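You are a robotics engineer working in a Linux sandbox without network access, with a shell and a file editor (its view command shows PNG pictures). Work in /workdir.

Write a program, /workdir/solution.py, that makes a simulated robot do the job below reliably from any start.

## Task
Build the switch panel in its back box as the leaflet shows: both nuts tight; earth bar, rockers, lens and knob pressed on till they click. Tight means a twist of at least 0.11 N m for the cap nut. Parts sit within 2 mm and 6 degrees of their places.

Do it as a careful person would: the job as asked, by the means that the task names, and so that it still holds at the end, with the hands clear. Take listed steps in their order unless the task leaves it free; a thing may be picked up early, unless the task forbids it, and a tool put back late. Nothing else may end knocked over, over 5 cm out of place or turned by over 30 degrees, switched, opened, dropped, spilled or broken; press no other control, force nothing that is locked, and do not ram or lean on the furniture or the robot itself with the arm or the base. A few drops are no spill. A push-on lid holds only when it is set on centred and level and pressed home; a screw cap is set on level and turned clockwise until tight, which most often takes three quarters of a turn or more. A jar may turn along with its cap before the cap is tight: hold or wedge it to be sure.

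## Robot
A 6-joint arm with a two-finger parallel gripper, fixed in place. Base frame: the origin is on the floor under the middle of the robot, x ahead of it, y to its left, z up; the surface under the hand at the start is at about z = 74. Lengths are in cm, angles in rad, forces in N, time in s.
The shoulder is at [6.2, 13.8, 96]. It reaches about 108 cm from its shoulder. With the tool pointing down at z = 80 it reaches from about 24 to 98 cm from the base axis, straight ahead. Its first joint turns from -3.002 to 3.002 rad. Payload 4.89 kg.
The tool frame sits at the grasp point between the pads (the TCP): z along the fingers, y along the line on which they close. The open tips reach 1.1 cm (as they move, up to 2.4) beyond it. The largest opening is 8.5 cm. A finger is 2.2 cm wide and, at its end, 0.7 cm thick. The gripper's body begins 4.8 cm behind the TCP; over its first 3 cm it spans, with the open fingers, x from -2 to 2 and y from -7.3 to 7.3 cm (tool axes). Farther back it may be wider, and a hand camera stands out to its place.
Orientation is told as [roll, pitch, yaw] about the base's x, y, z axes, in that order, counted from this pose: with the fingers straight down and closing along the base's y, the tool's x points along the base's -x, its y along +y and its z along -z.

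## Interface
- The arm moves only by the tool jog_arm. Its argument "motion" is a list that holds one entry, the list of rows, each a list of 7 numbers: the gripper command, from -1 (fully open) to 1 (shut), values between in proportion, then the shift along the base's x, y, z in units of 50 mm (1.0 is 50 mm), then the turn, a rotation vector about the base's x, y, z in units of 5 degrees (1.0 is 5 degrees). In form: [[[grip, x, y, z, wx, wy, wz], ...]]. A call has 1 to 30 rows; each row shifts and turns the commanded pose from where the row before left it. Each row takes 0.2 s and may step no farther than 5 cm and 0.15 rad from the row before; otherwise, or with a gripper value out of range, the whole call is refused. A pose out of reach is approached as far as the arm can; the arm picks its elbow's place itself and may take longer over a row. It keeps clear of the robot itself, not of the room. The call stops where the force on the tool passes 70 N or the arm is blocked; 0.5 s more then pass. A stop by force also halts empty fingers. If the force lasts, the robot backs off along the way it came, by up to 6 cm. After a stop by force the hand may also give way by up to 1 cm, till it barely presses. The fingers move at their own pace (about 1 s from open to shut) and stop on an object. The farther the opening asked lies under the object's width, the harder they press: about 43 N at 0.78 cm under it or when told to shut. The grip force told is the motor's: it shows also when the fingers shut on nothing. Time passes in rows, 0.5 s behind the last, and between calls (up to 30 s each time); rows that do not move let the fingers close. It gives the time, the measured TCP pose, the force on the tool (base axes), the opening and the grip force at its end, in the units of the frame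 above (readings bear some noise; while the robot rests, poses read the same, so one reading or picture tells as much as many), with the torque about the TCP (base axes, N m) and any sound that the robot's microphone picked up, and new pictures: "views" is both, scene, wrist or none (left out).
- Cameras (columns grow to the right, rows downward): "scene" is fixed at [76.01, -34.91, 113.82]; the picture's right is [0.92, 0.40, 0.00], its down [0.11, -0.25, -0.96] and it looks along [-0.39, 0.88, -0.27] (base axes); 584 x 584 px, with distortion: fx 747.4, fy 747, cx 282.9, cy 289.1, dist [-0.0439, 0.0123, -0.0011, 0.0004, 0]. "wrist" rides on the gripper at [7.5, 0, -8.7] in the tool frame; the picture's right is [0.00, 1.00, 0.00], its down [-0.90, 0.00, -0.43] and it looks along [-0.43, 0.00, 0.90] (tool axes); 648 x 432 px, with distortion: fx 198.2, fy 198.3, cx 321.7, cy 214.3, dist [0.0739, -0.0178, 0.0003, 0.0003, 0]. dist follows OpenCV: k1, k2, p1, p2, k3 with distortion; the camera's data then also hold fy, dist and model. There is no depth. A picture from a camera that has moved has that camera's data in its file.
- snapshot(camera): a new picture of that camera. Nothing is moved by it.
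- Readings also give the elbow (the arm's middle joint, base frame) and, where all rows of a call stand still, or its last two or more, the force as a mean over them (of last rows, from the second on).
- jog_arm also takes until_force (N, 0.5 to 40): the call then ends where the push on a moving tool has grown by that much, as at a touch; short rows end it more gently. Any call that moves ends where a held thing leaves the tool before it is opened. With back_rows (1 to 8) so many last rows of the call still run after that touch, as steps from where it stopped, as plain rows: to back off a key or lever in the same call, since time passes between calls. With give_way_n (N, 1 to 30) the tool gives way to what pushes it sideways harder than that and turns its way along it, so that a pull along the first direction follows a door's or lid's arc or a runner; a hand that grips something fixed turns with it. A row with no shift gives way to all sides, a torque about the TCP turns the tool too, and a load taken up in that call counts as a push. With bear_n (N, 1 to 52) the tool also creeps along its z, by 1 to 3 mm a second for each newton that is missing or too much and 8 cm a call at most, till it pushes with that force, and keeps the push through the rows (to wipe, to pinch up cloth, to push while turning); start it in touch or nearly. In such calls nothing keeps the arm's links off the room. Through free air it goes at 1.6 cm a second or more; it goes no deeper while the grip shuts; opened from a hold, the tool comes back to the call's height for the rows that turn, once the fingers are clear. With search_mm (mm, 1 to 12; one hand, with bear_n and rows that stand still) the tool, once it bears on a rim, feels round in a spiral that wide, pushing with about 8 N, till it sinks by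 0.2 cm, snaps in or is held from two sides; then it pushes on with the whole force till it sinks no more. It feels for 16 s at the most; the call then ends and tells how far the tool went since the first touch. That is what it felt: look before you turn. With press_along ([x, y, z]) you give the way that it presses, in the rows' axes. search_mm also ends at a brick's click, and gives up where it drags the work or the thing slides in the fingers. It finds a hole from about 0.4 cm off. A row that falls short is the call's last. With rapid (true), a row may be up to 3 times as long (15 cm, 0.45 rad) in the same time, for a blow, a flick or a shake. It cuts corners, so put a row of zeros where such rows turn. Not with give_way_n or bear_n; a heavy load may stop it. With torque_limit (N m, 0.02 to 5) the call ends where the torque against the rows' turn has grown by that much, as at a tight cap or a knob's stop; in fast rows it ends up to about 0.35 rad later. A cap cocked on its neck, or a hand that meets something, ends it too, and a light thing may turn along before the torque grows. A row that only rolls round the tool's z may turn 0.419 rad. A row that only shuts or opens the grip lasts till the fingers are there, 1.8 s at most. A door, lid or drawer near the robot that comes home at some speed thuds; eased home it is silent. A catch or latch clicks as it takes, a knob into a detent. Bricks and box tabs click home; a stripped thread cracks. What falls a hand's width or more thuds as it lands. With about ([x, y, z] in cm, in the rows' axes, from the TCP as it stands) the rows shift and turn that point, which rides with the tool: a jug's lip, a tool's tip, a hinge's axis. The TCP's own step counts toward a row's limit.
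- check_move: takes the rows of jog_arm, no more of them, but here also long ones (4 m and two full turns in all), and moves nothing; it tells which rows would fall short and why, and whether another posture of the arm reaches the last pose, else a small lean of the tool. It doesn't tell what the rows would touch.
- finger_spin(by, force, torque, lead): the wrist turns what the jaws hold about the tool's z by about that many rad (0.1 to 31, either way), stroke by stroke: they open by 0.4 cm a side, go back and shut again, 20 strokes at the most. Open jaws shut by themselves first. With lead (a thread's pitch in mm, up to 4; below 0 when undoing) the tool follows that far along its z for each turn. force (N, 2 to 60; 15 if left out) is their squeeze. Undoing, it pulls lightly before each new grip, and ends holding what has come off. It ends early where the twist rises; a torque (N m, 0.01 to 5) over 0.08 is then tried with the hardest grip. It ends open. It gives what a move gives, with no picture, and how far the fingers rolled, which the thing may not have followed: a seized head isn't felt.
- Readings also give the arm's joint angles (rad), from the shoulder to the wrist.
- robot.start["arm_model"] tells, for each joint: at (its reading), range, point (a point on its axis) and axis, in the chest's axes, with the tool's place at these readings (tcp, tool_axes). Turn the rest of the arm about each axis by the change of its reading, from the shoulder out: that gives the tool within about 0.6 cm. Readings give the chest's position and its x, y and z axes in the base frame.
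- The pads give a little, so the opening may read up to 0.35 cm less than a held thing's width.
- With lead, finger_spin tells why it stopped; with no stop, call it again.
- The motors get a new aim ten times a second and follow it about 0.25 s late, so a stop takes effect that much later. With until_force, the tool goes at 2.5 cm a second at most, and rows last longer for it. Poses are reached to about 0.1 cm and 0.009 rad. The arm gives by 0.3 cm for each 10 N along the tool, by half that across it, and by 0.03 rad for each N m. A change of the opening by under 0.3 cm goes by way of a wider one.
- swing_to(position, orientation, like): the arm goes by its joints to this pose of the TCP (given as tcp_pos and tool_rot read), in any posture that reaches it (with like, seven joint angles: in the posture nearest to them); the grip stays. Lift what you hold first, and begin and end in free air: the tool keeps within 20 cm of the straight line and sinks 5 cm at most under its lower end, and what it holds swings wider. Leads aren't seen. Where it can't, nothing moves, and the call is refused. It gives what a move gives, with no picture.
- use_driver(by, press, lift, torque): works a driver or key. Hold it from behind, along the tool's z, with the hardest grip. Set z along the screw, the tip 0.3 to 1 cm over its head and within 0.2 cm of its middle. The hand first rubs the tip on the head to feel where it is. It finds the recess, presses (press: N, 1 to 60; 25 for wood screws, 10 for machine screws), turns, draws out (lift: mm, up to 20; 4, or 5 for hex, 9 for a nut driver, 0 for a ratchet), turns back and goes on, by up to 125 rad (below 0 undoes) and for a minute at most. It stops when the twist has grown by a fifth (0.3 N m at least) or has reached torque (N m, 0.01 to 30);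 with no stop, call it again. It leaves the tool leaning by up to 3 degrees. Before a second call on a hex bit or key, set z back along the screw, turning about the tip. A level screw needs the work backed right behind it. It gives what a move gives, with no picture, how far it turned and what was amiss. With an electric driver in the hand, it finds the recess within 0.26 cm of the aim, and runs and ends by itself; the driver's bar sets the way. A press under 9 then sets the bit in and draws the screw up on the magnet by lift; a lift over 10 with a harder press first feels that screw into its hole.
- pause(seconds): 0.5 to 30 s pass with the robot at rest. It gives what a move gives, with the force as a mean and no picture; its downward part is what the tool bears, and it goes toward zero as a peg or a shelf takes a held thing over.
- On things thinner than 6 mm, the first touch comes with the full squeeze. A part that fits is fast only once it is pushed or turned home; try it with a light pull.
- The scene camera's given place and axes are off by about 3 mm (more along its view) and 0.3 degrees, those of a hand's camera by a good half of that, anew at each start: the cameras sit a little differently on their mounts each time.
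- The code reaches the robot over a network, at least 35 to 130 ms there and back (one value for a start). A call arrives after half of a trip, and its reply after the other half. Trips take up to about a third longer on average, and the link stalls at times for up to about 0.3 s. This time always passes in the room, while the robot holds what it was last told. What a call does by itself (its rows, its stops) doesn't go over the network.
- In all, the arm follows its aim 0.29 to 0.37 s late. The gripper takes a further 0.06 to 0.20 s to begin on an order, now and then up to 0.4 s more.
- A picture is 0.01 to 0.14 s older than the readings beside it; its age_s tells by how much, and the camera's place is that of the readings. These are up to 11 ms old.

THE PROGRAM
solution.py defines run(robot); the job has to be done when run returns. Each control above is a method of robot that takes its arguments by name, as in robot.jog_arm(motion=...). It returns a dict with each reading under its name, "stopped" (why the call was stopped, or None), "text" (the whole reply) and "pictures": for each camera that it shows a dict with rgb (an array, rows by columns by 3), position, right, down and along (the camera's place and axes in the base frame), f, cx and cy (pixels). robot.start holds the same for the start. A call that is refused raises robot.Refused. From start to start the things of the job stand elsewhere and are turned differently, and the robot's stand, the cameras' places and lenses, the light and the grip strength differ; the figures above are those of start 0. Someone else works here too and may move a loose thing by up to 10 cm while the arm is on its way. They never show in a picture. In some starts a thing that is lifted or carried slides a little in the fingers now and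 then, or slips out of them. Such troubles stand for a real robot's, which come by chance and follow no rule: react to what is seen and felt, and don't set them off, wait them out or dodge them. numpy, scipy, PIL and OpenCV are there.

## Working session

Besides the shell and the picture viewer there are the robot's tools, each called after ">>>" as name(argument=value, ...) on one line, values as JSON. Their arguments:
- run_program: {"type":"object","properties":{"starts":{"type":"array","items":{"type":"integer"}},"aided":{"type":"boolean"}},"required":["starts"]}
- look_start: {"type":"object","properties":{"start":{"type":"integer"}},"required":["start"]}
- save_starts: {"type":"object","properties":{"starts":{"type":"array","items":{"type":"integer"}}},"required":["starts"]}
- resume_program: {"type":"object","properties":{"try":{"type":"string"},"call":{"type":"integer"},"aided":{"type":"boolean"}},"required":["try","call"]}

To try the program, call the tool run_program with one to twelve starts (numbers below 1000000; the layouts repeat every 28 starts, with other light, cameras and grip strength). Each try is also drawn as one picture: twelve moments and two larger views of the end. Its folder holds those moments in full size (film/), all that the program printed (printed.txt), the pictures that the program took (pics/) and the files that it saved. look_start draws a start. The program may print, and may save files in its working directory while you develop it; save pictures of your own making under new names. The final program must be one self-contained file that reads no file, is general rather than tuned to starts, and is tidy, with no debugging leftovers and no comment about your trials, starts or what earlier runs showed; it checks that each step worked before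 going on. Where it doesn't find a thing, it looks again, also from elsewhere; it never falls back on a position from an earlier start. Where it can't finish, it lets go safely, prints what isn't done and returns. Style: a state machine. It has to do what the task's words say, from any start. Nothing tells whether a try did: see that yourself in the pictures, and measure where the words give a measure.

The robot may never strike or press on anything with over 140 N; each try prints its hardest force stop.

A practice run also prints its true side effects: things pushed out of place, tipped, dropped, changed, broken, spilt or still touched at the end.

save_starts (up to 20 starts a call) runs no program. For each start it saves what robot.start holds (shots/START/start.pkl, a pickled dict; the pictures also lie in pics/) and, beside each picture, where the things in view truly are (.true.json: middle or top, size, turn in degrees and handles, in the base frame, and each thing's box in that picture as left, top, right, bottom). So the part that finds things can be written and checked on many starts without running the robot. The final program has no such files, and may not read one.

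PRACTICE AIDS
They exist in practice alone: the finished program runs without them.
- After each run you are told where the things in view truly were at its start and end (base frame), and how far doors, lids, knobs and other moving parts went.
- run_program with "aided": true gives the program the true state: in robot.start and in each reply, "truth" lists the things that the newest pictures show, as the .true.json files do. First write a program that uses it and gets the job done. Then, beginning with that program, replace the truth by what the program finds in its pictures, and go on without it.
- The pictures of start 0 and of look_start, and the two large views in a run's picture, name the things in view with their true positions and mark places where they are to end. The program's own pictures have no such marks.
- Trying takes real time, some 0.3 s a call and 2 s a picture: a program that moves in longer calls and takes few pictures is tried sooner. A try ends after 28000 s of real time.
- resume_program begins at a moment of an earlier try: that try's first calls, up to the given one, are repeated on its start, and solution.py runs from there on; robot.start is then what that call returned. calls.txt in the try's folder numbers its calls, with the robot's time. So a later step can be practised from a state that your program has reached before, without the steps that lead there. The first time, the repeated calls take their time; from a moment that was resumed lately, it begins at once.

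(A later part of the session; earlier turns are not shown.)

View /workdir/tmp/m.png

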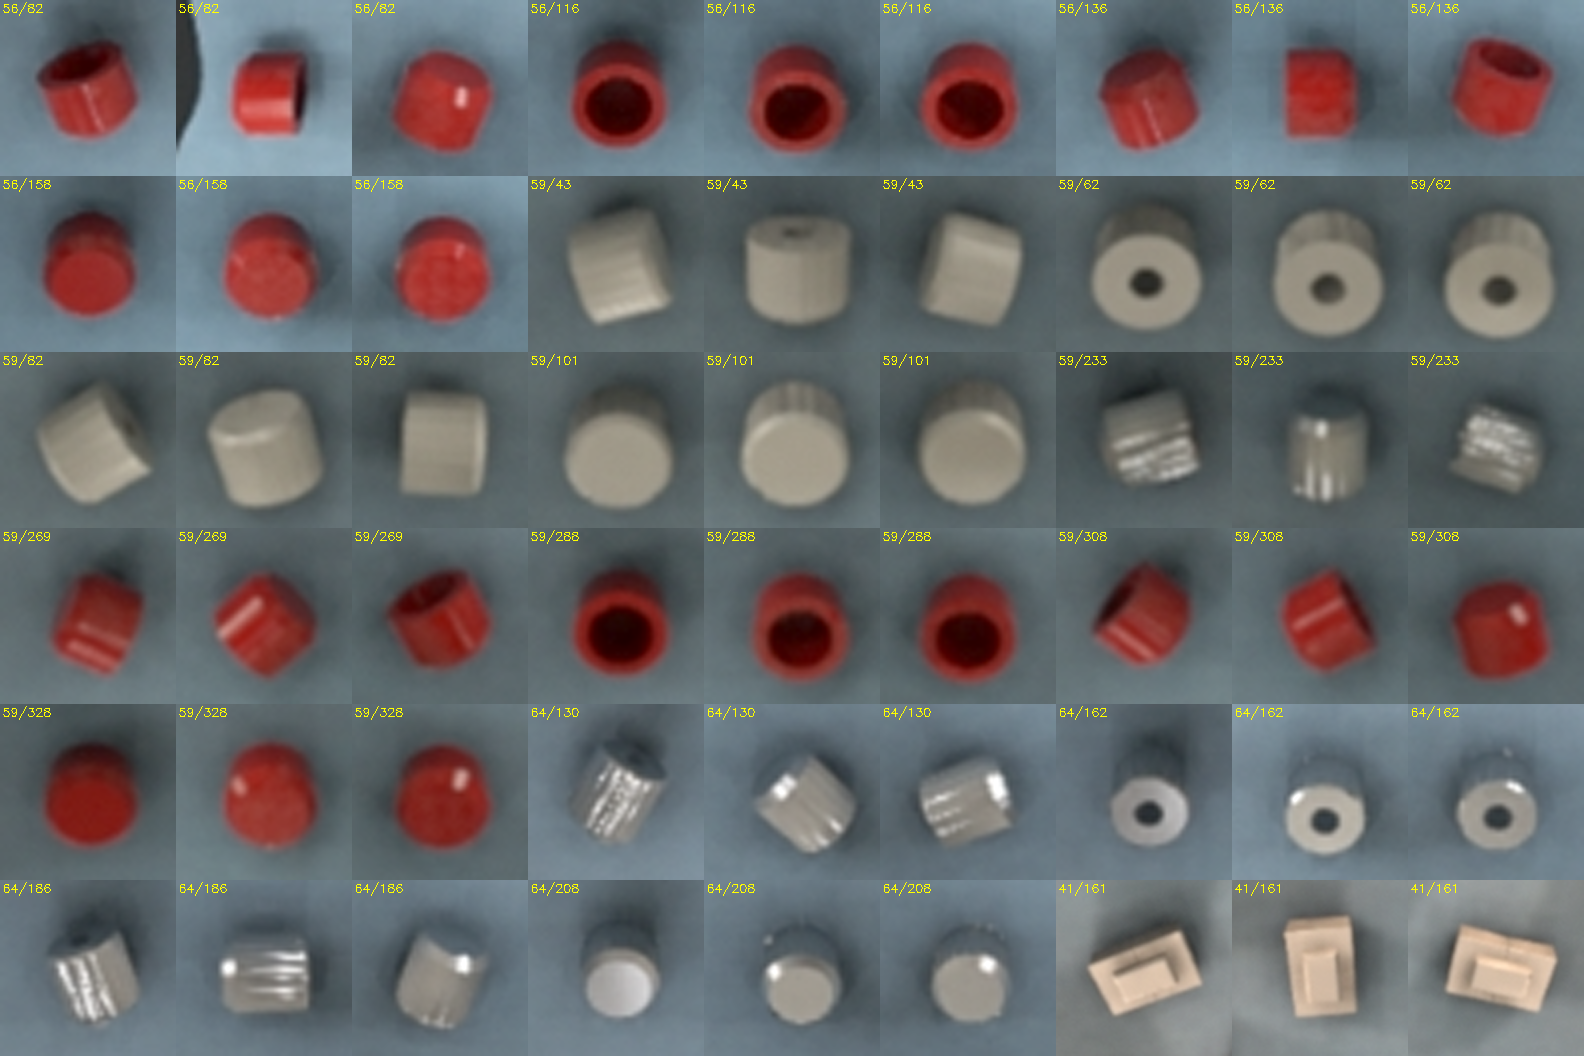

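```bash
cd /workdir; ls; wc -l src/*.py; cat build.sh; cat hook.py
```

```text
ba.py
build.sh
dev.py
geo.py
hook.py
pics
runs
shapes.py
shots
sol.py
solution.py
src
src_v12
start0
tmp
tools_mont.py
x1.py
xlib.py
  185 src/a_head.py
  231 src/b_parts.py
  133 src/c_view.py
  212 src/d_find.py
  192 src/e_plan.py
   93 src/f_arm.py
  404 src/g_job.py
 1450 total
#!/bin/bash
cd /workdir; cat src/[a-z]_*.py > sol.py; cat sol.py hook.py > solution.py


# ---- development hooks
import pickle, time, traceback
np.set_printoptions(suppress=True, linewidth=200)
LOG = []
def _d(a, b):
    d = inverse(a) @ b
    return '%s %s' % (d[:3, 3].round(2), np.degrees(Rotation.from_matrix(d[:3, :3]).as_rotvec()).round(1))
def _lie(k):
    up = next((u for u in LEAFLET if u.name == k.name), None)
    return lying(up).index(k) if up and k in lying(up) else None
class Spy:
    def __init__(s, rb): s.rb = rb; s.start = rb.start; s.Refused = rb.Refused; s.n = 0; s.truth = None
    def __getattr__(s, k):
        f = getattr(s.rb, k)
        def g(**kw):
            r = f(**kw); s.n += 1
            if r.get('truth'): s.truth = r['truth']
            h = [l for l in r['text'].splitlines() if l.startswith('heard')]
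            st = r['stopped'] if r['stopped'] and 'as much as was asked' not in r['stopped'] else ''
            if st or h: print('   [%d] %s F%s w%.2f %s' % (s.n, st.split(';')[0][:110], r['ft_force'], r['width'], h))
            return r
        return g
class Dev(Job):
    def __init__(s, robot):
        super().__init__(robot); look = s.arm.look
        def spy():
            v = look()
            LOG.append(dict(n=robot.n, state=s.now, tool=v.tool, width=v.width, mount=s.arm.mount, held=s.held, truth=robot.truth,
                            tint=s.arm.tint, lie=s.part and _lie(s.part.kind), lies=[_lie(t.kind) for t in s.around()], part=s.part and (s.part.kind.name, s.part.pose), box=s.box.pose, slot=s.steps[0][1] if s.steps else None,
                            known=[(t.kind.name, t.pose) for t in s.around()]))
            return v
        s.arm.look = spy
        for st in State:
            n = st.name.lower()
            if hasattr(s, n): setattr(s, n, s.wrap(n, getattr(s, n)))
    def wrap(s, n, f):
        def g():
            s.now = n; r = f()
            if n == 'survey':
                print('box', s.box.pose[:3, 3].round(2), np.degrees(heading(s.box.pose)).round(2), 'mount', _d(np.eye(4), s.arm.mount), [(t.kind.name[:3], round(float(t.score), 2)) for t in s.loose])
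            if n == 'choose' and r is State.APPROACH:
                h = s.hold; print('[%d] t%.0f %s @%s %s' % (s.robot.n, s.arm.reply['t'], s.part.kind.name, apply(s.bench.back, s.part.pose[:3, 3])[:2].round(1), 'fit' if h.use is Use.FIT else '%s w%.1f tilt %.2f' % (h.use.name, h.width, h.tilt)), s.opening)
            elif (n, r.name) not in (('approach', 'GRASP'), ('grasp', 'CARRY'), ('carry', 'INSERT'), ('insert', 'TIGHTEN'), ('tighten', 'RELEASE'), ('grasp', 'PARK'), ('park', 'CHOOSE'), ('insert', 'RELEASE'), ('release', 'CHOOSE')): print('  [%d] %s -> %s' % (s.robot.n, n, r.name))
            return r
        return g
    def note(s, word):
        if word == 'gripped': s.now = 'gripped'; s.arm.look(); return
        if s.held is None: print('   ' + word); return
        print('   %s left %.2f off %s F%s' % (word, s.height_left(), (inverse(s.place(0)) @ s.arm.pose @ s.held)[:2, 3].round(2), s.arm.reply['ft_force']))
    def crowded(s, v):
        c = super().crowded(v)
        if c > .05: print('   crowded %.2f' % c)
        return c
    def lost(s):
        t = s.arm.reply['t']; print('   LOST at', (inverse(s.box.pose) @ s.arm.pose @ (np.eye(4) if s.held is None else s.held))[:3, 3].round(1), 'from', apply(inverse(s.box.pose), s.part.pose[:3, 3]).round(1))
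        return super().lost()
def run(robot):
    t = time.time(); spy = Spy(robot)
    try: globals().get('Trial', Dev)(spy).run()
    except Exception: traceback.print_exc(); print(traceback.format_exc())
    pickle.dump(LOG, open('log.pkl', 'wb'))
    print(' ' * 2400)
    print('calls', spy.n, 'real %.0f' % (time.time() - t), 'cpu %.0f' % time.process_time())
```

```bash
cd /workdir; cat src/a_head.py src/b_parts.py
```

```text
"""Builds the switch panel in its back box, part by part, as the leaflet shows.

Lengths are in cm, angles in rad, forces in N. Poses are 4 x 4 matrices in the base frame.
A part's own frame has its origin in the middle of its underside and z up.
"""
import re
from collections import Counter
from copy import copy
from dataclasses import dataclass, replace
from enum import Enum, auto
from functools import lru_cache
from itertools import product

import cv2
import numpy as np
from scipy.spatial.transform import Rotation

TABLE = 74.0
UP = np.array([0.0, 0.0, 1.0])


# ---------------------------------------------------------------- geometry

def turn(vector):
    return Rotation.from_rotvec(vector).as_matrix()


def turn_between(start, end):
    return Rotation.from_matrix(end[:3, :3] @ start[:3, :3].T).as_rotvec()


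def frame(position=(0, 0, 0), rotation=np.eye(3)):
    pose = np.eye(4)
    pose[:3, :3], pose[:3, 3] = rotation, position
    return pose


def flat(x, y, z=0.0, yaw=0.0):
    return frame((x, y, z), turn(UP * yaw))


def raised(pose, height):
    return flat(0, 0, height) @ pose


def inverse(pose):
    return frame(-pose[:3, :3].T @ pose[:3, 3], pose[:3, :3].T)


def apply(pose, points):
    return np.asarray(points, float) @ pose[:3, :3].T + pose[:3, 3]


def nudge(step):
    """The pose of a small shift (first three numbers) and turn (last three)."""
    return frame(step[:3], turn(step[3:6]))


def heading(pose):
    """The turn about the vertical, told by the y axis, about which tools and parts are tilted."""
    return np.arctan2(-pose[0, 1], pose[1, 1])


def apart(one, other):
    return np.linalg.norm(one[:2, 3] - other[:2, 3])


def wrap(angle, period=2 * np.pi):
    return (angle + period / 2) % period - period / 2


def block(half_x, half_y, low, high, x=0.0, y=0.0):
    return [[x - half_x, y - half_y, low], [x + half_x, y + half_y, high]]


def corners(low, high):
    return np.array(list(product(*zip(low, high))))


def crosses(blocks, points, eye, margin=0.0):
    """Which of the sight lines from the points to the eye pass through a block."""
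    way = eye - points
    way = np.where(abs(way) < 1e-9, 1e-9, way)
    hit = np.zeros(len(points), bool)
    for low, high in np.asarray(blocks, float).reshape(-1, 2, 3):
        a, b = (low - margin - points) / way, (high + margin - points) / way
        hit |= np.minimum(a, b).max(1).clip(0) < np.maximum(a, b).min(1).clip(None, 1)
    return hit


# ---------------------------------------------------------------- the hand

OPEN = 8.5
HAND_DOWN = np.diag([-1.0, 1.0, -1.0])
# A finger from its tip up: half width, thickness, and from where to where.
FINGER = ((1.1, 0.8, 0.0, 0.5), (1.1, 1.45, 0.5, 3.0), (1.95, 2.2, 3.0, 3.9), (1.95, 3.2, 3.9, 11.0))


def tool_pose(position, yaw, tilt=0.0):
    """Fingers down, closing along the turned y; a tilt swings them toward the turned x."""
    return frame(position, turn(UP * yaw) @ turn([0, -tilt, 0]) @ HAND_DOWN)


def tip_length(width):
    """How far the finger tips reach beyond the TCP at an opening."""
    return np.sqrt(5.75 ** 2 - (min(width, OPEN) / 2 - 0.57) ** 2) - 3.3


def finger_blocks(width):
    """The fingers and their links as blocks in the tool frame."""
    tip, half = tip_length(width), min(width, OPEN) / 2
    slices = [(wide, half + thick, tip - back, tip - front) for wide, thick, front, back in FINGER]
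    swing = 0.7 - np.arcsin((half - 0.57) / 5.75)
    knuckle = np.array([3.8 + 3.18 * np.cos(swing - 0.13), 3.18 * np.sin(swing - 0.13) - 8.35])
    link = np.linspace((half + 3.2, tip - 4.7), knuckle + (0, 0.4), 5)
    slices += [(1.2, max(near[0], far[0]), min(far[1], knuckle[1]) - 0.8, near[1]) for near, far in zip(link, link[1:])]
    return [block(2.0, 3.8, -9.0, -4.8)] + [block(wide, (out - half) / 2, back, front, y=side * (out + half) / 2)
                                            for side, (wide, out, back, front) in product((-1, 1), slices)]


BODY_BLOCKS = [block(3.8, 3.8, -28.0, -7.8),              # palm and wrist
               block(3.2, 1.6, -12.5, -7.9, x=6.7),       # camera
               block(1.6, 2.0, -11.7, -7.5, x=-5.1)]      # cable box


def skin(blocks, spacing):
    """Points spread over the faces of blocks."""
    points = []
    for low, high in np.array(blocks):
        lines = [np.linspace(a, b, 1 + int(np.ceil((b - a) / spacing))) for a, b in zip(low, high)]
        grid = np.stack(np.meshgrid(*lines), -1).reshape(-1, 3)
        points.append(grid[(np.isclose(grid, low) | np.isclose(grid, high)).any(1)])
    return np.vstack(points)


@lru_cache(maxsize=None)
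def hand_points(*widths):
    """Points on the hand, in the tool frame, with the fingers at each of these openings."""
    return np.vstack([skin(BODY_BLOCKS, 1.5)] + [skin(finger_blocks(width), 0.6) for width in widths])


SHOULDER = np.array([6.1, 0.0, 96.0])
WRIST_POINTS = skin([block(8.0, 4.0, -4.0, 4.0, x=-7.5)], 2.0)


def wrist_frame(tool):
    """The pose of the link behind the hand: its x points to the hand, its y along the axes of the arm's big joints."""
    wrist = tool[:3, 3] - 24.2 * tool[:3, 2]
    x, y = (wrist - SHOULDER)[:2]
    first = np.arctan2(y, x) - np.arcsin(13.35 / max(np.hypot(x, y), 13.4))
    side = np.array([-np.sin(first), np.cos(first), 0.0])
    link = np.cross(tool[:3, 2], side)
    link /= np.linalg.norm(link)
    return frame(wrist, np.c_[link, side, np.cross(link, side)])


def posture(tool):
    """How far the arm is stretched at a tool pose, and the angles of its first and last joints."""
    wrist = wrist_frame(tool)
    link, side = wrist[:3, :2].T
    return (np.linalg.norm(apply(wrist, (-10, -13.35, 0)) - SHOULDER), np.arctan2(-side[0], side[1]),
            np.arctan2(link @ tool[:3, 1], -link @ tool[:3, 0]))


def with_wrist(tool, points):
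    """Points of the tool frame and points on the link behind the hand, in the base frame."""
    return np.vstack([apply(tool, points), apply(wrist_frame(tool), WRIST_POINTS)])


def reachable(tool, spare=0.0):
    stretch, _, last = posture(tool)
    return 22 < stretch < 81.1 - spare and abs(last) < 3.0 - 0.1 * spare


def way(start, goal, stride=2.5):
    """Tool poses along a straight line, turning the way round that the last joint allows."""
    (_, first, last), (_, first_then, last_then) = posture(start), posture(goal)
    yaw = wrap(heading(goal) - heading(start))
    yaw += 2 * np.pi * np.round((first_then - first - last_then + last - yaw) / (2 * np.pi))
    lean = Rotation.from_matrix(start[:3, :3].T @ turn(-UP * yaw) @ goal[:3, :3]).as_rotvec()
    shift = goal[:3, 3] - start[:3, 3]
    count = int(max(np.linalg.norm(shift) / stride, (abs(yaw) + np.linalg.norm(lean)) / 0.14)) + 1
    return [frame(start[:3, 3] + share * shift, turn(UP * yaw * share) @ start[:3, :3] @ turn(lean * share))
            for share in np.arange(1, count + 1) / count]


# ---------------------------------------------------------------- the parts

class Shape:
    """A thing's edges, for fitting to pictures, and its solid blocks and rods."""

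    def __init__(self):
        self.points, self.tangents = np.zeros((0, 3)), np.zeros((0, 3))
        self.blocks, self.rods = [], []
        self.pose = np.eye(4)       # how it lies

    def _add(self, points, tangents):
        self.points = np.vstack([self.points, points])
        self.tangents = np.vstack([self.tangents, np.broadcast_to(tangents, points.shape)])
        return self

    def line(self, start, end):
        start, way = np.array(start, float), np.subtract(end, start)
        length = np.linalg.norm(way)
        count = int(np.clip(length / 0.3, 2, 24))
        return self._add(start + np.outer(np.arange(1, count + 1) / (count + 1), way), way / length)

    def rectangle(self, half_x, half_y, z, x=0.0):
        for side in (-1, 1):
            self.line((x - half_x, side * half_y, z), (x + half_x, side * half_y, z))
            self.line((x + side * half_x, -half_y, z), (x + side * half_x, half_y, z))
        return self

    def circle(self, radius, z, x=0.0, y=0.0):
        angle = np.linspace(0, 2 * np.pi, int(6 + 16 * radius), endpoint=False)
        outward = np.c_[np.cos(angle), np.sin(angle), 0 * angle]
        return self._add(outward * radius + (x, y, z), np.cross(UP, outward))

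    def posts(self, half_x, half_y, low, high):
        for x in (-half_x, half_x):
            for y in (-half_y, half_y):
                self.line((x, y, low), (x, y, high))
        return self

    def solid(self, half_x, half_y, low, high, x=0.0, y=0.0):
        self.blocks.append(block(half_x, half_y, low, high, x, y))
        return self

    def cuboid(self, half_x, half_y, low, high):
        self.rectangle(half_x, half_y, low).rectangle(half_x, half_y, high)
        return self.posts(half_x, half_y, low, high).solid(half_x, half_y, low, high)

    def walls(self, half_x, half_y, inner_x, inner_y, low, high):
        self.rectangle(half_x, half_y, high).rectangle(inner_x, inner_y, high)
        for side in (-1, 1):
            self.solid(half_x, (half_y - inner_y) / 2, low, high, y=side * (half_y + inner_y) / 2)
            self.solid((half_x - inner_x) / 2, half_y, low, high, x=side * (half_x + inner_x) / 2)
        return self

    def rod(self, radius, low, high, x=0.0):
        self.rods.append((x, radius, low, high))
        return self

    def tipped(self, rotation):
        """The same shape turned, and laid down with its middle over the origin."""
        other = copy(self)
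        other.pose = frame(rotation=rotation)
        low, high = other.extent()
        other.pose[:3, 3] = np.r_[-(low + high)[:2] / 2, -low[2]]
        return other

    def bounds(self):
        """Upright blocks that enclose its solids."""
        blocks = self.blocks + [block(radius, radius, low, high, x) for x, radius, low, high in self.rods]
        points = apply(self.pose, [corners(*ends) for ends in blocks])
        return np.stack([points.min(1), points.max(1)], 1)

    def extent(self):
        bounds = self.bounds()
        return bounds[:, 0].min(0), bounds[:, 1].max(0)

    def edges(self, eye):
        """Points and tangents of the edges that the shape itself does not hide from the eye."""
        eye, outer_eye = apply(inverse(self.pose), eye), eye
        points, tangents = [self.points], [self.tangents]
        for x, radius, low, high in self.rods:
            way = eye[:2] - (x, 0)
            spread = np.arccos(radius / max(np.linalg.norm(way), 1.01 * radius))
            heights = np.arange(low + 0.15, high - 0.1, 0.3)
            for angle in np.arctan2(way[1], way[0]) + np.array([-spread, spread]):
                points.append(np.outer(heights, UP) + (x + radius * np.cos(angle), radius * np.sin(angle), 0))
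                tangents.append(np.outer(np.ones(len(heights)), UP))
        points, tangents = apply(self.pose, np.vstack(points)), np.vstack(tangents) @ self.pose[:3, :3].T
        shown = ~self.hides(points, outer_eye, -0.02)
        return points[shown], tangents[shown]

    def hides(self, points, eye, margin):
        points, eye = apply(inverse(self.pose), points), apply(inverse(self.pose), eye)
        hidden = crosses(self.blocks, points, eye, margin)
        way = eye - points + 1e-9
        for x, radius, low, high in self.rods:
            a, b = (low - margin - points[:, 2]) / way[:, 2], (high + margin - points[:, 2]) / way[:, 2]
            first, last = np.minimum(a, b).clip(0), np.maximum(a, b).clip(None, 1)
            offset = points[:, :2] - (x, 0)
            nearest = np.clip(-(offset * way[:, :2]).sum(1) / (way[:, :2] ** 2).sum(1), first, last)
            gap = np.linalg.norm(offset + nearest[:, None] * way[:, :2], axis=1)
            hidden |= (first < last) & (gap < radius + margin)
        return hidden


STUD = 9.6
PITCH = 2.6


def box_shape():
    shape = Shape().solid(12.5, 4.09, 0.0, 0.8).walls(12.5, 4.09, 10.67, 2.9, 0.0, 1.2)
    shape.walls(10.67, 2.9, 8.42, 2.61, 0.0, 4.0)
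    for x in (-STUD, STUD):
        shape.rod(0.235, 4.0, 6.45, x)
    return shape


def plate_shape(window_y, bays=0):
    shape = Shape().walls(10.69, 2.89, 7.855, window_y, 0.0, 0.8)
    shape.circle(0.295, 0.8, -STUD).circle(0.295, 0.8, STUD)
    for bay in range(bays):
        shape.rectangle(1.107, 1.652, 0.49, x=(bay - 2.5) * PITCH)
    return shape


def module_shape():
    shape = Shape().rectangle(1.24, 1.887, 3.34).posts(1.24, 1.89, 2.1, 3.3).solid(1.24, 1.89, 1.8, 3.34)
    shape.rectangle(1.26, 2.22, 1.9).solid(1.26, 2.22, 1.9, 2.02)
    for y in (-2.21, 2.21):
        shape.line((-1.25, y, 2.02), (1.25, y, 2.02))
    shape.rectangle(0.954, 1.477, 0.08).solid(0.954, 1.477, 0.0, 1.8)
    return shape.posts(1.04, 1.59, 0.2, 1.8).solid(1.04, 1.59, 0.25, 1.8).solid(0.6, 1.0, 3.3, 3.4)


def rocker_shape():
    shape = Shape().rectangle(1.096, 1.69, 0.44).posts(1.096, 1.69, 0.44, 1.46)
    for side in (-1, 1):
        shape.line((-1.096, side * 1.69, 1.46), (1.096, side * 1.69, 1.46)).solid(1.096, 0.02, 1.2, 1.46, y=side * 1.67)
        for end in (-1, 1):
            shape.line((side * 1.096, end * 1.69, 1.46), (side * 1.096, 0, 1.26))
    return shape.solid(1.096, 1.69, 0.44, 1.26).solid(0.6, 1.03, 0.0, 0.44)


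def cap_shape(radius, shoulder, top_radius, top):
    shape = Shape().rod(radius, 0.0, shoulder).rod(top_radius, shoulder, top)
    return shape.circle(radius, 0.0).circle(radius, shoulder).circle(top_radius, top)


@dataclass(eq=False)
class Kind:
    """A sort of part. It is fitted with the fingers closing along its y."""
    name: str
    shape: Shape
    colours: tuple          # of its top face
    face: tuple             # half length, half width and height of that face
    hole: tuple = (0, 0)    # half sizes of the face's middle, which has another colour
    round: bool = False
    width: float = 0.0      # between the fingers
    tips: float = 0.0       # height of the finger tips over its underside
    seat: float = 0.0       # height of its underside over the table when it is home
    entry: float = 0.0      # that height where it first meets its place
    slots: tuple = (0.0,)   # its places along the box
    clicks: bool = False
    rests: tuple = ()       # how it can lie tipped over: turned about its z, then leant about y, in degrees
    lean: float = 0.0       # how far it is tipped over; its top then lies toward x
    righted: 'Kind' = None  # what a turn back about y makes of it

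    @property
    def height(self):
        return self.shape.extent()[1][2]

    @property
    def period(self):
        """The turn on the bench after which it looks the same, unless it is round."""
        return 2 * np.pi if 0 < self.lean < np.pi else np.pi


@lru_cache(maxsize=None)
def lying(kind):
    """A kind of its own for each way in which a part can lie tipped over."""
    kinds, on_side = [], {}
    for spin, lean in kind.rests:
        shape = kind.shape.tipped(turn([0, np.radians(lean), 0]) @ turn(UP * np.radians(spin)))
        top = shape.extent()[1]
        kinds.append(replace(kind, shape=shape, face=tuple(top), hole=(0, 0), round=kind.round and lean == 180,
                             width=2 * top[1], lean=np.radians(lean), righted=kind if lean < 120 else on_side[spin]))
        on_side[spin] = kinds[-1] if lean <= 90 else on_side[spin]
    return kinds


def module_kind(name, shape, colour, slots, hole=(0, 0), rests=((0, 180),)):
    return Kind(name, shape, (colour,), (1.23, 1.87, 3.4), hole, width=3.8, tips=2.3, seat=2.7, entry=4.8,
                slots=slots, rests=((0, 90), (90, 70), (90, 104)) + rests)


CAP_RESTS = ((0, 90), (0, 180))
PALE = ('white', 'grey')        # white looks grey in the hand's shadow
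SWITCH_SLOTS = (-1.5 * PITCH, -0.5 * PITCH, 0.5 * PITCH)
BOX = Kind('back box', box_shape(), ('black', 'grey'), (10.67, 2.9, 4.0))
BAR = Kind('earth bar', Shape().cuboid(3.6, 0.63, 0.0, 1.42).rectangle(3.3, 0.35, 1.42), ('green', 'brass'),
           (3.6, 0.63, 1.42), width=1.3, tips=0.45, seat=0.8, entry=1.6, clicks=True, rests=((90, 90), (90, 180)))
GRID = Kind('grid', plate_shape(2.28, bays=6), ('blue',), (10.69, 2.89, 0.8), (7.6, 1.9),
            width=5.8, tips=0.15, seat=4.0, entry=6.5)
SWITCH = module_kind('switch', module_shape().rectangle(0.663, 1.083, 3.4), 'black', SWITCH_SLOTS)
OUTLET = module_kind('outlet', module_shape().circle(0.2, 3.4, y=-0.95).circle(0.2, 3.4).circle(0.2, 3.4, y=0.95),
                     'cream', (2.5 * PITCH,), (0.3, 1.2))
DIMMER = module_kind('dimmer', module_shape().rod(0.3, 3.4, 4.4), 'grey', (1.5 * PITCH,), (0.6, 0.6),
                     ((90, 146),))
LAMP = module_kind('lamp', module_shape().rod(0.58, 3.4, 4.1), 'orange', (-2.5 * PITCH,), (0.8, 0.8),
                   ((0, 180), (90, 150)))
COVER = Kind('cover', plate_shape(1.99), PALE, (10.69, 2.89, 0.8), (7.85, 1.99),
             width=5.8, tips=0.15, seat=4.8, entry=6.5)
NUT = Kind('cap nut', cap_shape(0.745, 1.41, 0.6, 1.62), PALE, (0.68, 0.68, 1.55), round=True,
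           width=1.5, tips=0.35, seat=5.6, entry=6.5, slots=(-STUD, STUD), rests=CAP_RESTS)
ROCKER = Kind('rocker', rocker_shape(), PALE, (1.1, 1.69, 1.36), width=3.4, tips=0.6, seat=5.7, entry=6.1,
              slots=SWITCH_SLOTS, clicks=True, rests=((0, 42), (90, 34), (0, 90), (90, 90), (0, 180)))
KNOB = Kind('knob', cap_shape(1.0, 1.35, 0.88, 1.52), PALE, (0.97, 0.97, 1.4), round=True,
            width=2.0, tips=0.4, seat=6.1, entry=7.1, slots=DIMMER.slots, clicks=True, rests=CAP_RESTS)
LENS = Kind('lens', cap_shape(0.89, 1.04, 0.69, 1.3), ('red',), (0.86, 0.86, 1.1), round=True,
            width=1.8, tips=0.3, seat=6.1, entry=6.95, slots=LAMP.slots, clicks=True, rests=CAP_RESTS)

LEAFLET = (BAR, GRID, SWITCH, OUTLET, DIMMER, LAMP, COVER, NUT, ROCKER, KNOB, LENS)
PLAINEST_FIRST = (GRID, COVER, LAMP, OUTLET, SWITCH, DIMMER, BAR, ROCKER, LENS, KNOB, NUT)


@dataclass(eq=False)
class Thing:
    kind: Kind
    pose: np.ndarray
    score: float = 0.0
```

```bash
cd /workdir; cat src/c_view.py src/d_find.py
```

```text
# ---------------------------------------------------------------- pictures

# Log brightness, log red/green and log blue/green against the bench top, then the spread of
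# the brightness and that of the tint.
COLOURS = {
    'bench': (-0.10, 0.00, 0.00, 0.35, 0.06),
    'white': (0.48, 0.21, -0.17, 0.16, 0.06),
    'cream': (0.25, 0.26, -0.31, 0.25, 0.05),
    'grey': (-0.10, 0.18, -0.16, 0.22, 0.06),
    'black': (-1.10, 0.19, -0.12, 0.40, 0.09),
    'blue': (-0.45, -0.11, 0.32, 0.40, 0.11),
    'orange': (-0.30, 0.80, -0.85, 0.40, 0.17),
    'red': (-1.00, 1.45, -0.20, 0.50, 0.33),
    'green': (-0.35, -0.25, -0.45, 0.40, 0.18),
    'brass': (0.15, 0.22, -0.70, 0.30, 0.14),
    'wood': (-0.15, 0.52, -0.55, 0.35, 0.11),
}


def sample(image, pixels, how=cv2.INTER_LINEAR):
    """The image's values at a two-dimensional array of pixel positions."""
    return cv2.remap(image, pixels.astype(np.float32), None, how)


class View:
    """A picture with its camera.

    The mount corrects the camera's given pose. The tint is that of the bench in this camera's pictures, if known.
    """

    def __init__(self, picture, tool=None, width=OPEN, mount=np.eye(4), tint=None):
        self.image = np.asarray(picture['rgb'], np.float32)[..., :3]
        axes = Rotation.from_matrix(np.array([picture[axis] for axis in ('right', 'down', 'along')], float).T)
        self.given = frame(picture['position'], axes.as_matrix())
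        self.pose = self.given @ mount
        self.focal = np.array([picture['f'], picture.get('fy', picture['f'])], float)
        self.centre = np.array([picture['cx'], picture['cy']], float) - 0.5
        self.distortion = np.array(picture.get('dist', np.zeros(5)), float)
        self.tool, self.width, self.tint = tool, width, tint
        self._colours = None

    @property
    def eye(self):
        return self.pose[:3, 3]

    def project(self, points, pose=None):
        """Pixel positions of points; those far outside the field of view get a position off the picture."""
        local = apply(inverse(self.pose if pose is None else pose), points)
        depth = np.maximum(local[..., 2], 1e-3)
        x, y = local[..., 0] / depth, local[..., 1] / depth
        square = x * x + y * y
        k1, k2, p1, p2, k3 = self.distortion
        gain = 1 + square * (k1 + square * (k2 + square * k3))
        bent = np.stack([x * gain + 2 * p1 * x * y + p2 * (square + 2 * x * x),
                         y * gain + 2 * p2 * x * y + p1 * (square + 2 * y * y)], -1)
        return np.where(square[..., None] < 3.2, bent * self.focal + self.centre, -100.0)

    def shows(self, points):
        """Which of the points are in the picture and not behind the hand."""
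        pixels = self.project(points)
        shown = ((pixels > 4) & (pixels < np.array(self.image.shape[1::-1]) - 5)).all(1)
        if self.tool is not None:
            back = inverse(self.tool)
            shown[shown] = ~crosses(finger_blocks(self.width), apply(back, points[shown]), apply(back, self.eye), 0.12)
        return shown

    def colour(self, *names):
        """For each pixel, the chance that it has one of these colours."""
        if self._colours is None:
            self._colours = self._sort_colours()
        return sum(self._colours[name].astype(np.float32) for name in names) / 255

    def _bench_tint(self, warm, cool):
        """The commonest tint near the known one; with none known, the bluest of the common tints is the bench's."""
        counts = cv2.GaussianBlur(np.histogram2d(warm, cool, 100, [[-0.5, 0.5]] * 2)[0], (0, 0), 2.5)
        tints = np.mgrid[-0.495:0.5:0.01, -0.495:0.5:0.01].transpose(1, 2, 0)
        if self.tint is None:
            common = tints[(counts == cv2.dilate(counts, np.ones((9, 9)))) & (counts >= 0.07 * counts.max())]
            self.tint = common[np.argmax(common[:, 1] - common[:, 0])]
        near = np.linalg.norm(tints - self.tint, axis=2) < 0.09
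        return tints[near][counts[near].argmax()].astype(np.float32)

    def _sort_colours(self):
        red, green, blue = np.log(cv2.GaussianBlur(self.image, (0, 0), 0.6) + 4).transpose(2, 0, 1)
        warm, cool = red - green, blue - green
        tint = self._bench_tint(warm[green > 3.9], cool[green > 3.9])
        warm, cool = warm - tint[0], cool - tint[1]
        bench = ((np.hypot(warm, cool) < 0.06) & (green > 3.7)).astype(np.float32)
        if not bench.any():
            return {name: np.zeros(green.shape, np.uint8) for name in COLOURS}

        def spread(image):
            return cv2.resize(cv2.GaussianBlur(cv2.resize(image, (40, 30), interpolation=cv2.INTER_AREA), (0, 0), 3),
                              image.shape[::-1])

        bright = green - (spread(green * bench) + 0.02 * np.median(green[bench > 0])) / (spread(bench) + 0.02)
        glare = self.image.min(2) > 230
        bright[glare], warm[glare], cool[glare] = COLOURS['white'][:3]
        distance = np.array([((bright - level) / light) ** 2 + ((warm - a) ** 2 + (cool - b) ** 2) / tint ** 2
                             for level, a, b, light, tint in COLOURS.values()], np.float32)
        chance = np.exp(-0.5 * (distance - distance.min(0).clip(None, 16)).clip(None, 60))
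        chance *= 255 / chance.sum(0).clip(1)
        return dict(zip(COLOURS, chance.astype(np.uint8)))

    def covered_by(self, things, margin=0.1):
        """A mask of the pixels that these things take up."""
        mask = np.zeros(self.image.shape[:2], np.uint8)
        for thing in things:
            for low, high in thing.kind.shape.bounds():
                cuts = np.linspace(low[0] - margin, high[0] + margin, 2 + int((high[0] - low[0]) / 5))
                for ends in zip(cuts, cuts[1:]):
                    corners = [(x, y, z) for x in ends for y in (low[1] - margin, high[1] + margin)
                               for z in (low[2], high[2])]
                    pixels = self.project(apply(thing.pose, corners))
                    if pixels.min() > -100:
                        cv2.fillConvexPoly(mask, cv2.convexHull(pixels.round().astype(np.int32)), 1)
        return mask

    def edge_offsets(self, pixels, normals, reach):
        """How far along each normal the nearest clear edge lies, and how strong it is."""
        steps = np.arange(-reach - 1, reach + 1.01, 0.25)
        across = pixels[:, None] + steps[None, :, None] * normals[:, None]
        along = (normals[:, ::-1] * (-1, 1))[:, None]
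        profile = sum(sample(self.image, across + side * along, cv2.INTER_CUBIC) for side in (-1, 0, 1)) / 3
        slope = np.linalg.norm(profile[:, 4:] - profile[:, :-4], axis=2)
        steps, middle = steps[3:-3], slope[:, 1:-1]
        peaks = np.where((middle >= slope[:, :-2]) & (middle > slope[:, 2:]), middle * np.exp(-(steps / reach) ** 2), 0)
        best, rows = peaks.argmax(1), np.arange(len(pixels))
        before, top, after = (slope[rows, best + k] for k in range(3))
        shift = 0.125 * (before - after) / np.minimum(before - 2 * top + after, -1e-6)
        return steps[best] + shift.clip(-0.25, 0.25), np.where(peaks.max(1) > 0, top, 0)


# ---------------------------------------------------------------- finding things

ON_BENCH = (0, 1, 5)
ANY_WAY = (0, 1, 2, 3, 4, 5)


def edge_misses(shape, pose, view, reach, others):
    """The shape's edge points in a view, their normals there, and how far off the picture's edges are."""
    points, tangents = shape.edges(apply(inverse(pose), view.eye))
    world = apply(pose, points)
    shown = view.shows(world)
    for other in others:
        back = inverse(other.pose)
        shown &= ~other.kind.shape.hides(apply(back, world), apply(back, view.eye), 0.03)
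    if shown.sum() < 5:
        return None
    world = world[shown]
    pixels = view.project(world)
    way = view.project(apply(pose, (points + 0.01 * tangents)[shown])) - pixels
    normals = way[:, ::-1] * (1, -1) / np.linalg.norm(way, axis=1, keepdims=True).clip(1e-9)
    span = max(1.3, reach * view.focal[0] / np.linalg.norm(pose[:3, 3] - view.eye))
    return (world, pixels, normals, span) + view.edge_offsets(pixels, normals, span)


def fit_edges(shape, pose, views, free=ON_BENCH, reaches=(0.3, 0.2, 0.12, 0.06, 0.06), others=(), calibrate=False):
    """Moves a pose, and if asked the camera's mount, until the shape's edges lie on those of the pictures.

    Returns the pose and the share of its edge points that lie on an edge.
    """
    small, support = 1e-4, 0.0
    steps = np.eye(6) * small
    stiffness = np.array([1, 1, 1, 3, 3, 3.0])
    damping = np.diag(np.r_[stiffness[list(free)], 4 * stiffness if calibrate else []])
    for reach in reaches:
        rows, misses, weights, scales = [], [], [], []
        for view in views:
            found = edge_misses(shape, pose, view, reach, others)
            if found is None:
                continue
            world, pixels, normals, span, offsets, strength = found
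            moved = [view.project(apply(pose @ nudge(steps[k]) @ inverse(pose), world)) for k in free]
            if calibrate:
                moved += [view.project(world, view.pose @ nudge(step)) for step in steps]
            rows.append(np.stack([((there - pixels) * normals).sum(1) / small for there in moved], 1))
            misses.append(offsets)
            weights.append(np.where(strength > 4, strength.clip(None, 30) / 30, 0))
            scales.append(np.full(len(offsets), max(0.3, span / 5)))
        if not rows:
            return pose, 0.0
        rows, misses, weights, scales = map(np.concatenate, (rows, misses, weights, scales))
        weights = weights * (abs(rows).max(1) < 1e4)
        trust = weights
        for _ in range(8):
            change = np.linalg.solve(rows.T @ (rows * trust[:, None]) + damping, rows.T @ (misses * trust))
            left = misses - rows @ change
            trust = weights / (1 + (left / scales) ** 2)
        step = np.zeros(6)
        step[list(free)] = change[:len(free)]
        pose = pose @ nudge(step)
        if calibrate:
            for view in views:
                view.pose = view.pose @ nudge(change[len(free):])
        support = np.mean((abs(left) < 0.6) & (weights > 0))
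    return pose, support


class Chart:
    """A level grid of cells around a pose, onto which pictures are laid."""

    def __init__(self, pose, half_x, half_y, cell=0.2):
        self.pose, self.cell = pose, cell
        self.x, self.y = np.meshgrid(np.arange(-half_x, half_x, cell), np.arange(-half_y, half_y, cell))

    def colour(self, views, names, z, known=()):
        """The share of these colours at a height, steep and near views first, and where any view sees."""
        points = apply(self.pose, np.dstack([self.x, self.y, np.full(self.x.shape, z)]))
        coarse = points[1::3, 1::3]
        total, weights = np.zeros(self.x.shape), np.zeros(self.x.shape)
        for view in views:
            way = view.eye - coarse
            weight = view.shows(coarse.reshape(-1, 3)).reshape(coarse.shape[:2]) * way[..., 2] ** 2 / (way ** 2).sum(2) ** 2
            if weight.any():
                pixels = view.project(points)
                weight = cv2.resize(weight, self.x.shape[::-1], interpolation=cv2.INTER_NEAREST) * (pixels.min(2) > 0)
                weight *= 1 - sample(view.covered_by(known), pixels, cv2.INTER_NEAREST)
                total += weight * sample(view.colour(*names), pixels)
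                weights += weight
        return (total / (weights + 1e-12)).astype(np.float32), (weights > 0).astype(np.float32)

    def mean(self, image, outer, inner, yaw, rounded=False):
        """The image's mean between two rectangles or circles around each cell."""
        count = int(np.hypot(*outer) / self.cell) + 1
        x, y = np.meshgrid(*[np.arange(-count, count + 1) * self.cell] * 2)
        x, y = abs(x * np.cos(yaw) + y * np.sin(yaw)), abs(y * np.cos(yaw) - x * np.sin(yaw))

        def within(half):
            depth = half[0] - np.hypot(x, y) if rounded else np.minimum(half[0] - x, half[1] - y)
            return (depth / self.cell + 0.5).clip(0, 1) * (half[0] > 0)

        kernel = within(outer) - within(inner)
        return cv2.filter2D(image, -1, (kernel / kernel.sum()).astype(np.float32), borderType=cv2.BORDER_CONSTANT)

    def peaks(self, scores, yaws, least, count, spacing):
        """The best poses, with their scores, from one image of scores for each yaw."""
        best, which = np.max(scores, 0), np.argmax(scores, 0)
        found = []
        while len(found) < count and best.max() > least:
            cell = np.unravel_index(best.argmax(), best.shape)
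            found.append((self.pose @ flat(self.x[cell], self.y[cell], 0, yaws[which[cell]]), float(best[cell])))
            best[np.hypot(self.x - self.x[cell], self.y - self.y[cell]) < spacing] = -1
        return found


def box_guesses(view, pose, half_x, half_y):
    """Likely poses of the box: a dark top on a wooden base that stands on the bench."""
    chart = Chart(pose, half_x, half_y, 0.4)
    dark, wood, bench = (chart.colour([view], names, z)[0]
                         for names, z in ((('black',), 4.0), (('wood', 'brass'), 1.0), (('bench',), 0.0)))
    yaws = np.arange(0, np.pi, 0.06)
    scores = [chart.mean(dark, (10.4, 2.7), (0, 0), yaw) * chart.mean(wood, (12.5, 4.1), (10.9, 3.1), yaw)
              * (chart.mean(bench, (14.5, 6), (13, 4.6), yaw) + 0.2) for yaw in yaws]
    return chart.peaks(scores, yaws, 0.03, 2, 12)


def top_guesses(kind, views, chart, known, count):
    """Likely poses of a kind, from the colour and size of its top face."""
    half, height = np.array(kind.face[:2]), kind.face[2]
    colour, seen = chart.colour(views, kind.colours, height, known)
    yaws = [0.0] if kind.round else np.linspace(0, np.pi, int(8 + 4 * half.max()), endpoint=False)
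    scores = []
    for yaw in yaws:
        face, ring = (half - 0.08, kind.hole, yaw, kind.round), (half + 0.8, half + 0.2, yaw, kind.round)
        scores.append(chart.mean(colour, *face) / chart.mean(seen, *face).clip(0.7)
                      - chart.mean(colour, *ring) / chart.mean(seen, *ring).clip(0.3))
    return chart.peaks(scores, yaws, 0.25, count, 1.5 * half.min() + 0.5)


def match_outline(kind, pose, views, known):
    """The poses near a guess that put a part's outline best on what is not bench, best first."""
    half = np.array(kind.face[:2])
    body = apply(kind.shape.pose, kind.shape.points[::max(1, len(kind.shape.points) // 70)])
    body = body - np.c_[0.06 * np.sign(body[:, :2]), np.zeros(len(body))]
    angle = np.linspace(0, 2 * np.pi, 24, endpoint=False)
    rim = np.c_[np.cos(angle), np.sin(angle)]
    if not kind.round:
        rim /= abs(rim).max(1, keepdims=True)
    face, ring = (np.c_[rim * (half + grown), np.full(len(rim), kind.face[2])] for grown in (-0.15, 0.25))
    shifts = np.stack(np.meshgrid(*[np.arange(-1.05, 1.1, 0.15)] * 2, [0.0]), -1).reshape(-1, 1, 3)
    turns = [0.0] if kind.round else np.arange(-7, 8) * 0.13 / max(1, half.max() / 2) ** 1.3
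    scores = np.zeros((len(turns), len(shifts)))
    for view in views:
        covered = view.covered_by(known) > 0
        solid = cv2.GaussianBlur(np.where(covered, 0.6, 1 - view.colour('bench')).astype(np.float32), (0, 0), 1)
        top = cv2.GaussianBlur(np.where(covered, 0.5, view.colour(*kind.colours)).astype(np.float32), (0, 0), 1)
        for points, image, weight in ((body, solid, 0.0 if kind is NUT else 2.0), (face, top, 1.0), (ring, top, -0.5)):
            shown = view.shows(apply(pose, points))
            if shown.any():
                for row, yaw in enumerate(turns):
                    pixels = view.project(apply(pose @ flat(0, 0, 0, yaw), points[shown]) + shifts)
                    scores[row] += weight * sample(image, pixels).sum(1) / len(points)
    return [flat(*shifts[scores[row].argmax(), 0]) @ pose @ flat(0, 0, 0, turns[row])
            for row in np.argsort(-scores.max(1))[:3]]


def likeness(thing, views, known):
    """How well the pictures show the part's colour on its top face, and the bench round about it."""
    kind, half = thing.kind, np.array(thing.kind.face[:2])
    chart = Chart(thing.pose, *(half + 1.8), 0.1)
    x, y = abs(chart.x), abs(chart.y)
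    out = np.hypot(x, y) - half[0] if kind.round else np.maximum(x - half[0], y - half[1])

    def share(cells, names, z, hidden):
        colour, seen = chart.colour(views, names, z, hidden)
        return colour[cells].sum() / max(seen[cells].sum(), 0.2 * cells.sum())

    face = share((out < -0.1) & ((x > kind.hole[0]) | (y > kind.hole[1])), kind.colours, kind.face[2], known)
    spill = share((out > 0.25) & (out < 0.9), kind.colours, kind.face[2], known + [thing])
    bench = share((out > 0.4) & (out < 1.8), ('bench',), 0.0, known + [thing])
    return max(0.0, face - spill) * np.clip((bench - 0.25) / 0.4, 0, 1)


def best_views(views, thing, count=3):
    """The nearest and steepest of the views that show a thing."""
    middle = apply(thing.pose, [(0, 0, thing.kind.face[2])])
    return sorted((view for view in views if view.shows(middle)[0]),
                  key=lambda view: np.sum((view.eye - middle) ** 2) / (view.eye[2] - TABLE))[:count]


def refit(kind, pose, views, known):
    """A part on the bench fitted from a pose close to it, with a score for how well the pictures show it."""
    others = [thing for thing in known if apart(thing.pose, pose) < 24]
    pose, support = fit_edges(kind.shape, pose, views, ON_BENCH[:2] if kind.round else ON_BENCH, others=others)
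    return Thing(kind, pose, support * likeness(Thing(kind, pose), views, others))


def find(kind, views, chart, known, count):
    """Parts of a kind on the chart, best first; known things are left out of the pictures."""
    found = []
    for guess, _ in top_guesses(kind, views, chart, known, count):
        near = best_views(views, Thing(kind, guess))
        fits = [refit(kind, pose, near, known) for pose in match_outline(kind, guess, near, known)]
        found.append(max(fits, key=lambda thing: thing.score))
    found.sort(key=lambda thing: -thing.score)
    return [thing for rank, thing in enumerate(found)
            if all(apart(thing.pose, better.pose) > 1.6 * min(kind.face[:2]) for better in found[:rank])]


def facing_robot(pose):
    """The box's pose with its y pointing away from the robot."""
    return pose if pose[:2, 1] @ pose[:2, 3] > 0 else pose @ flat(0, 0, 0, np.pi)
```

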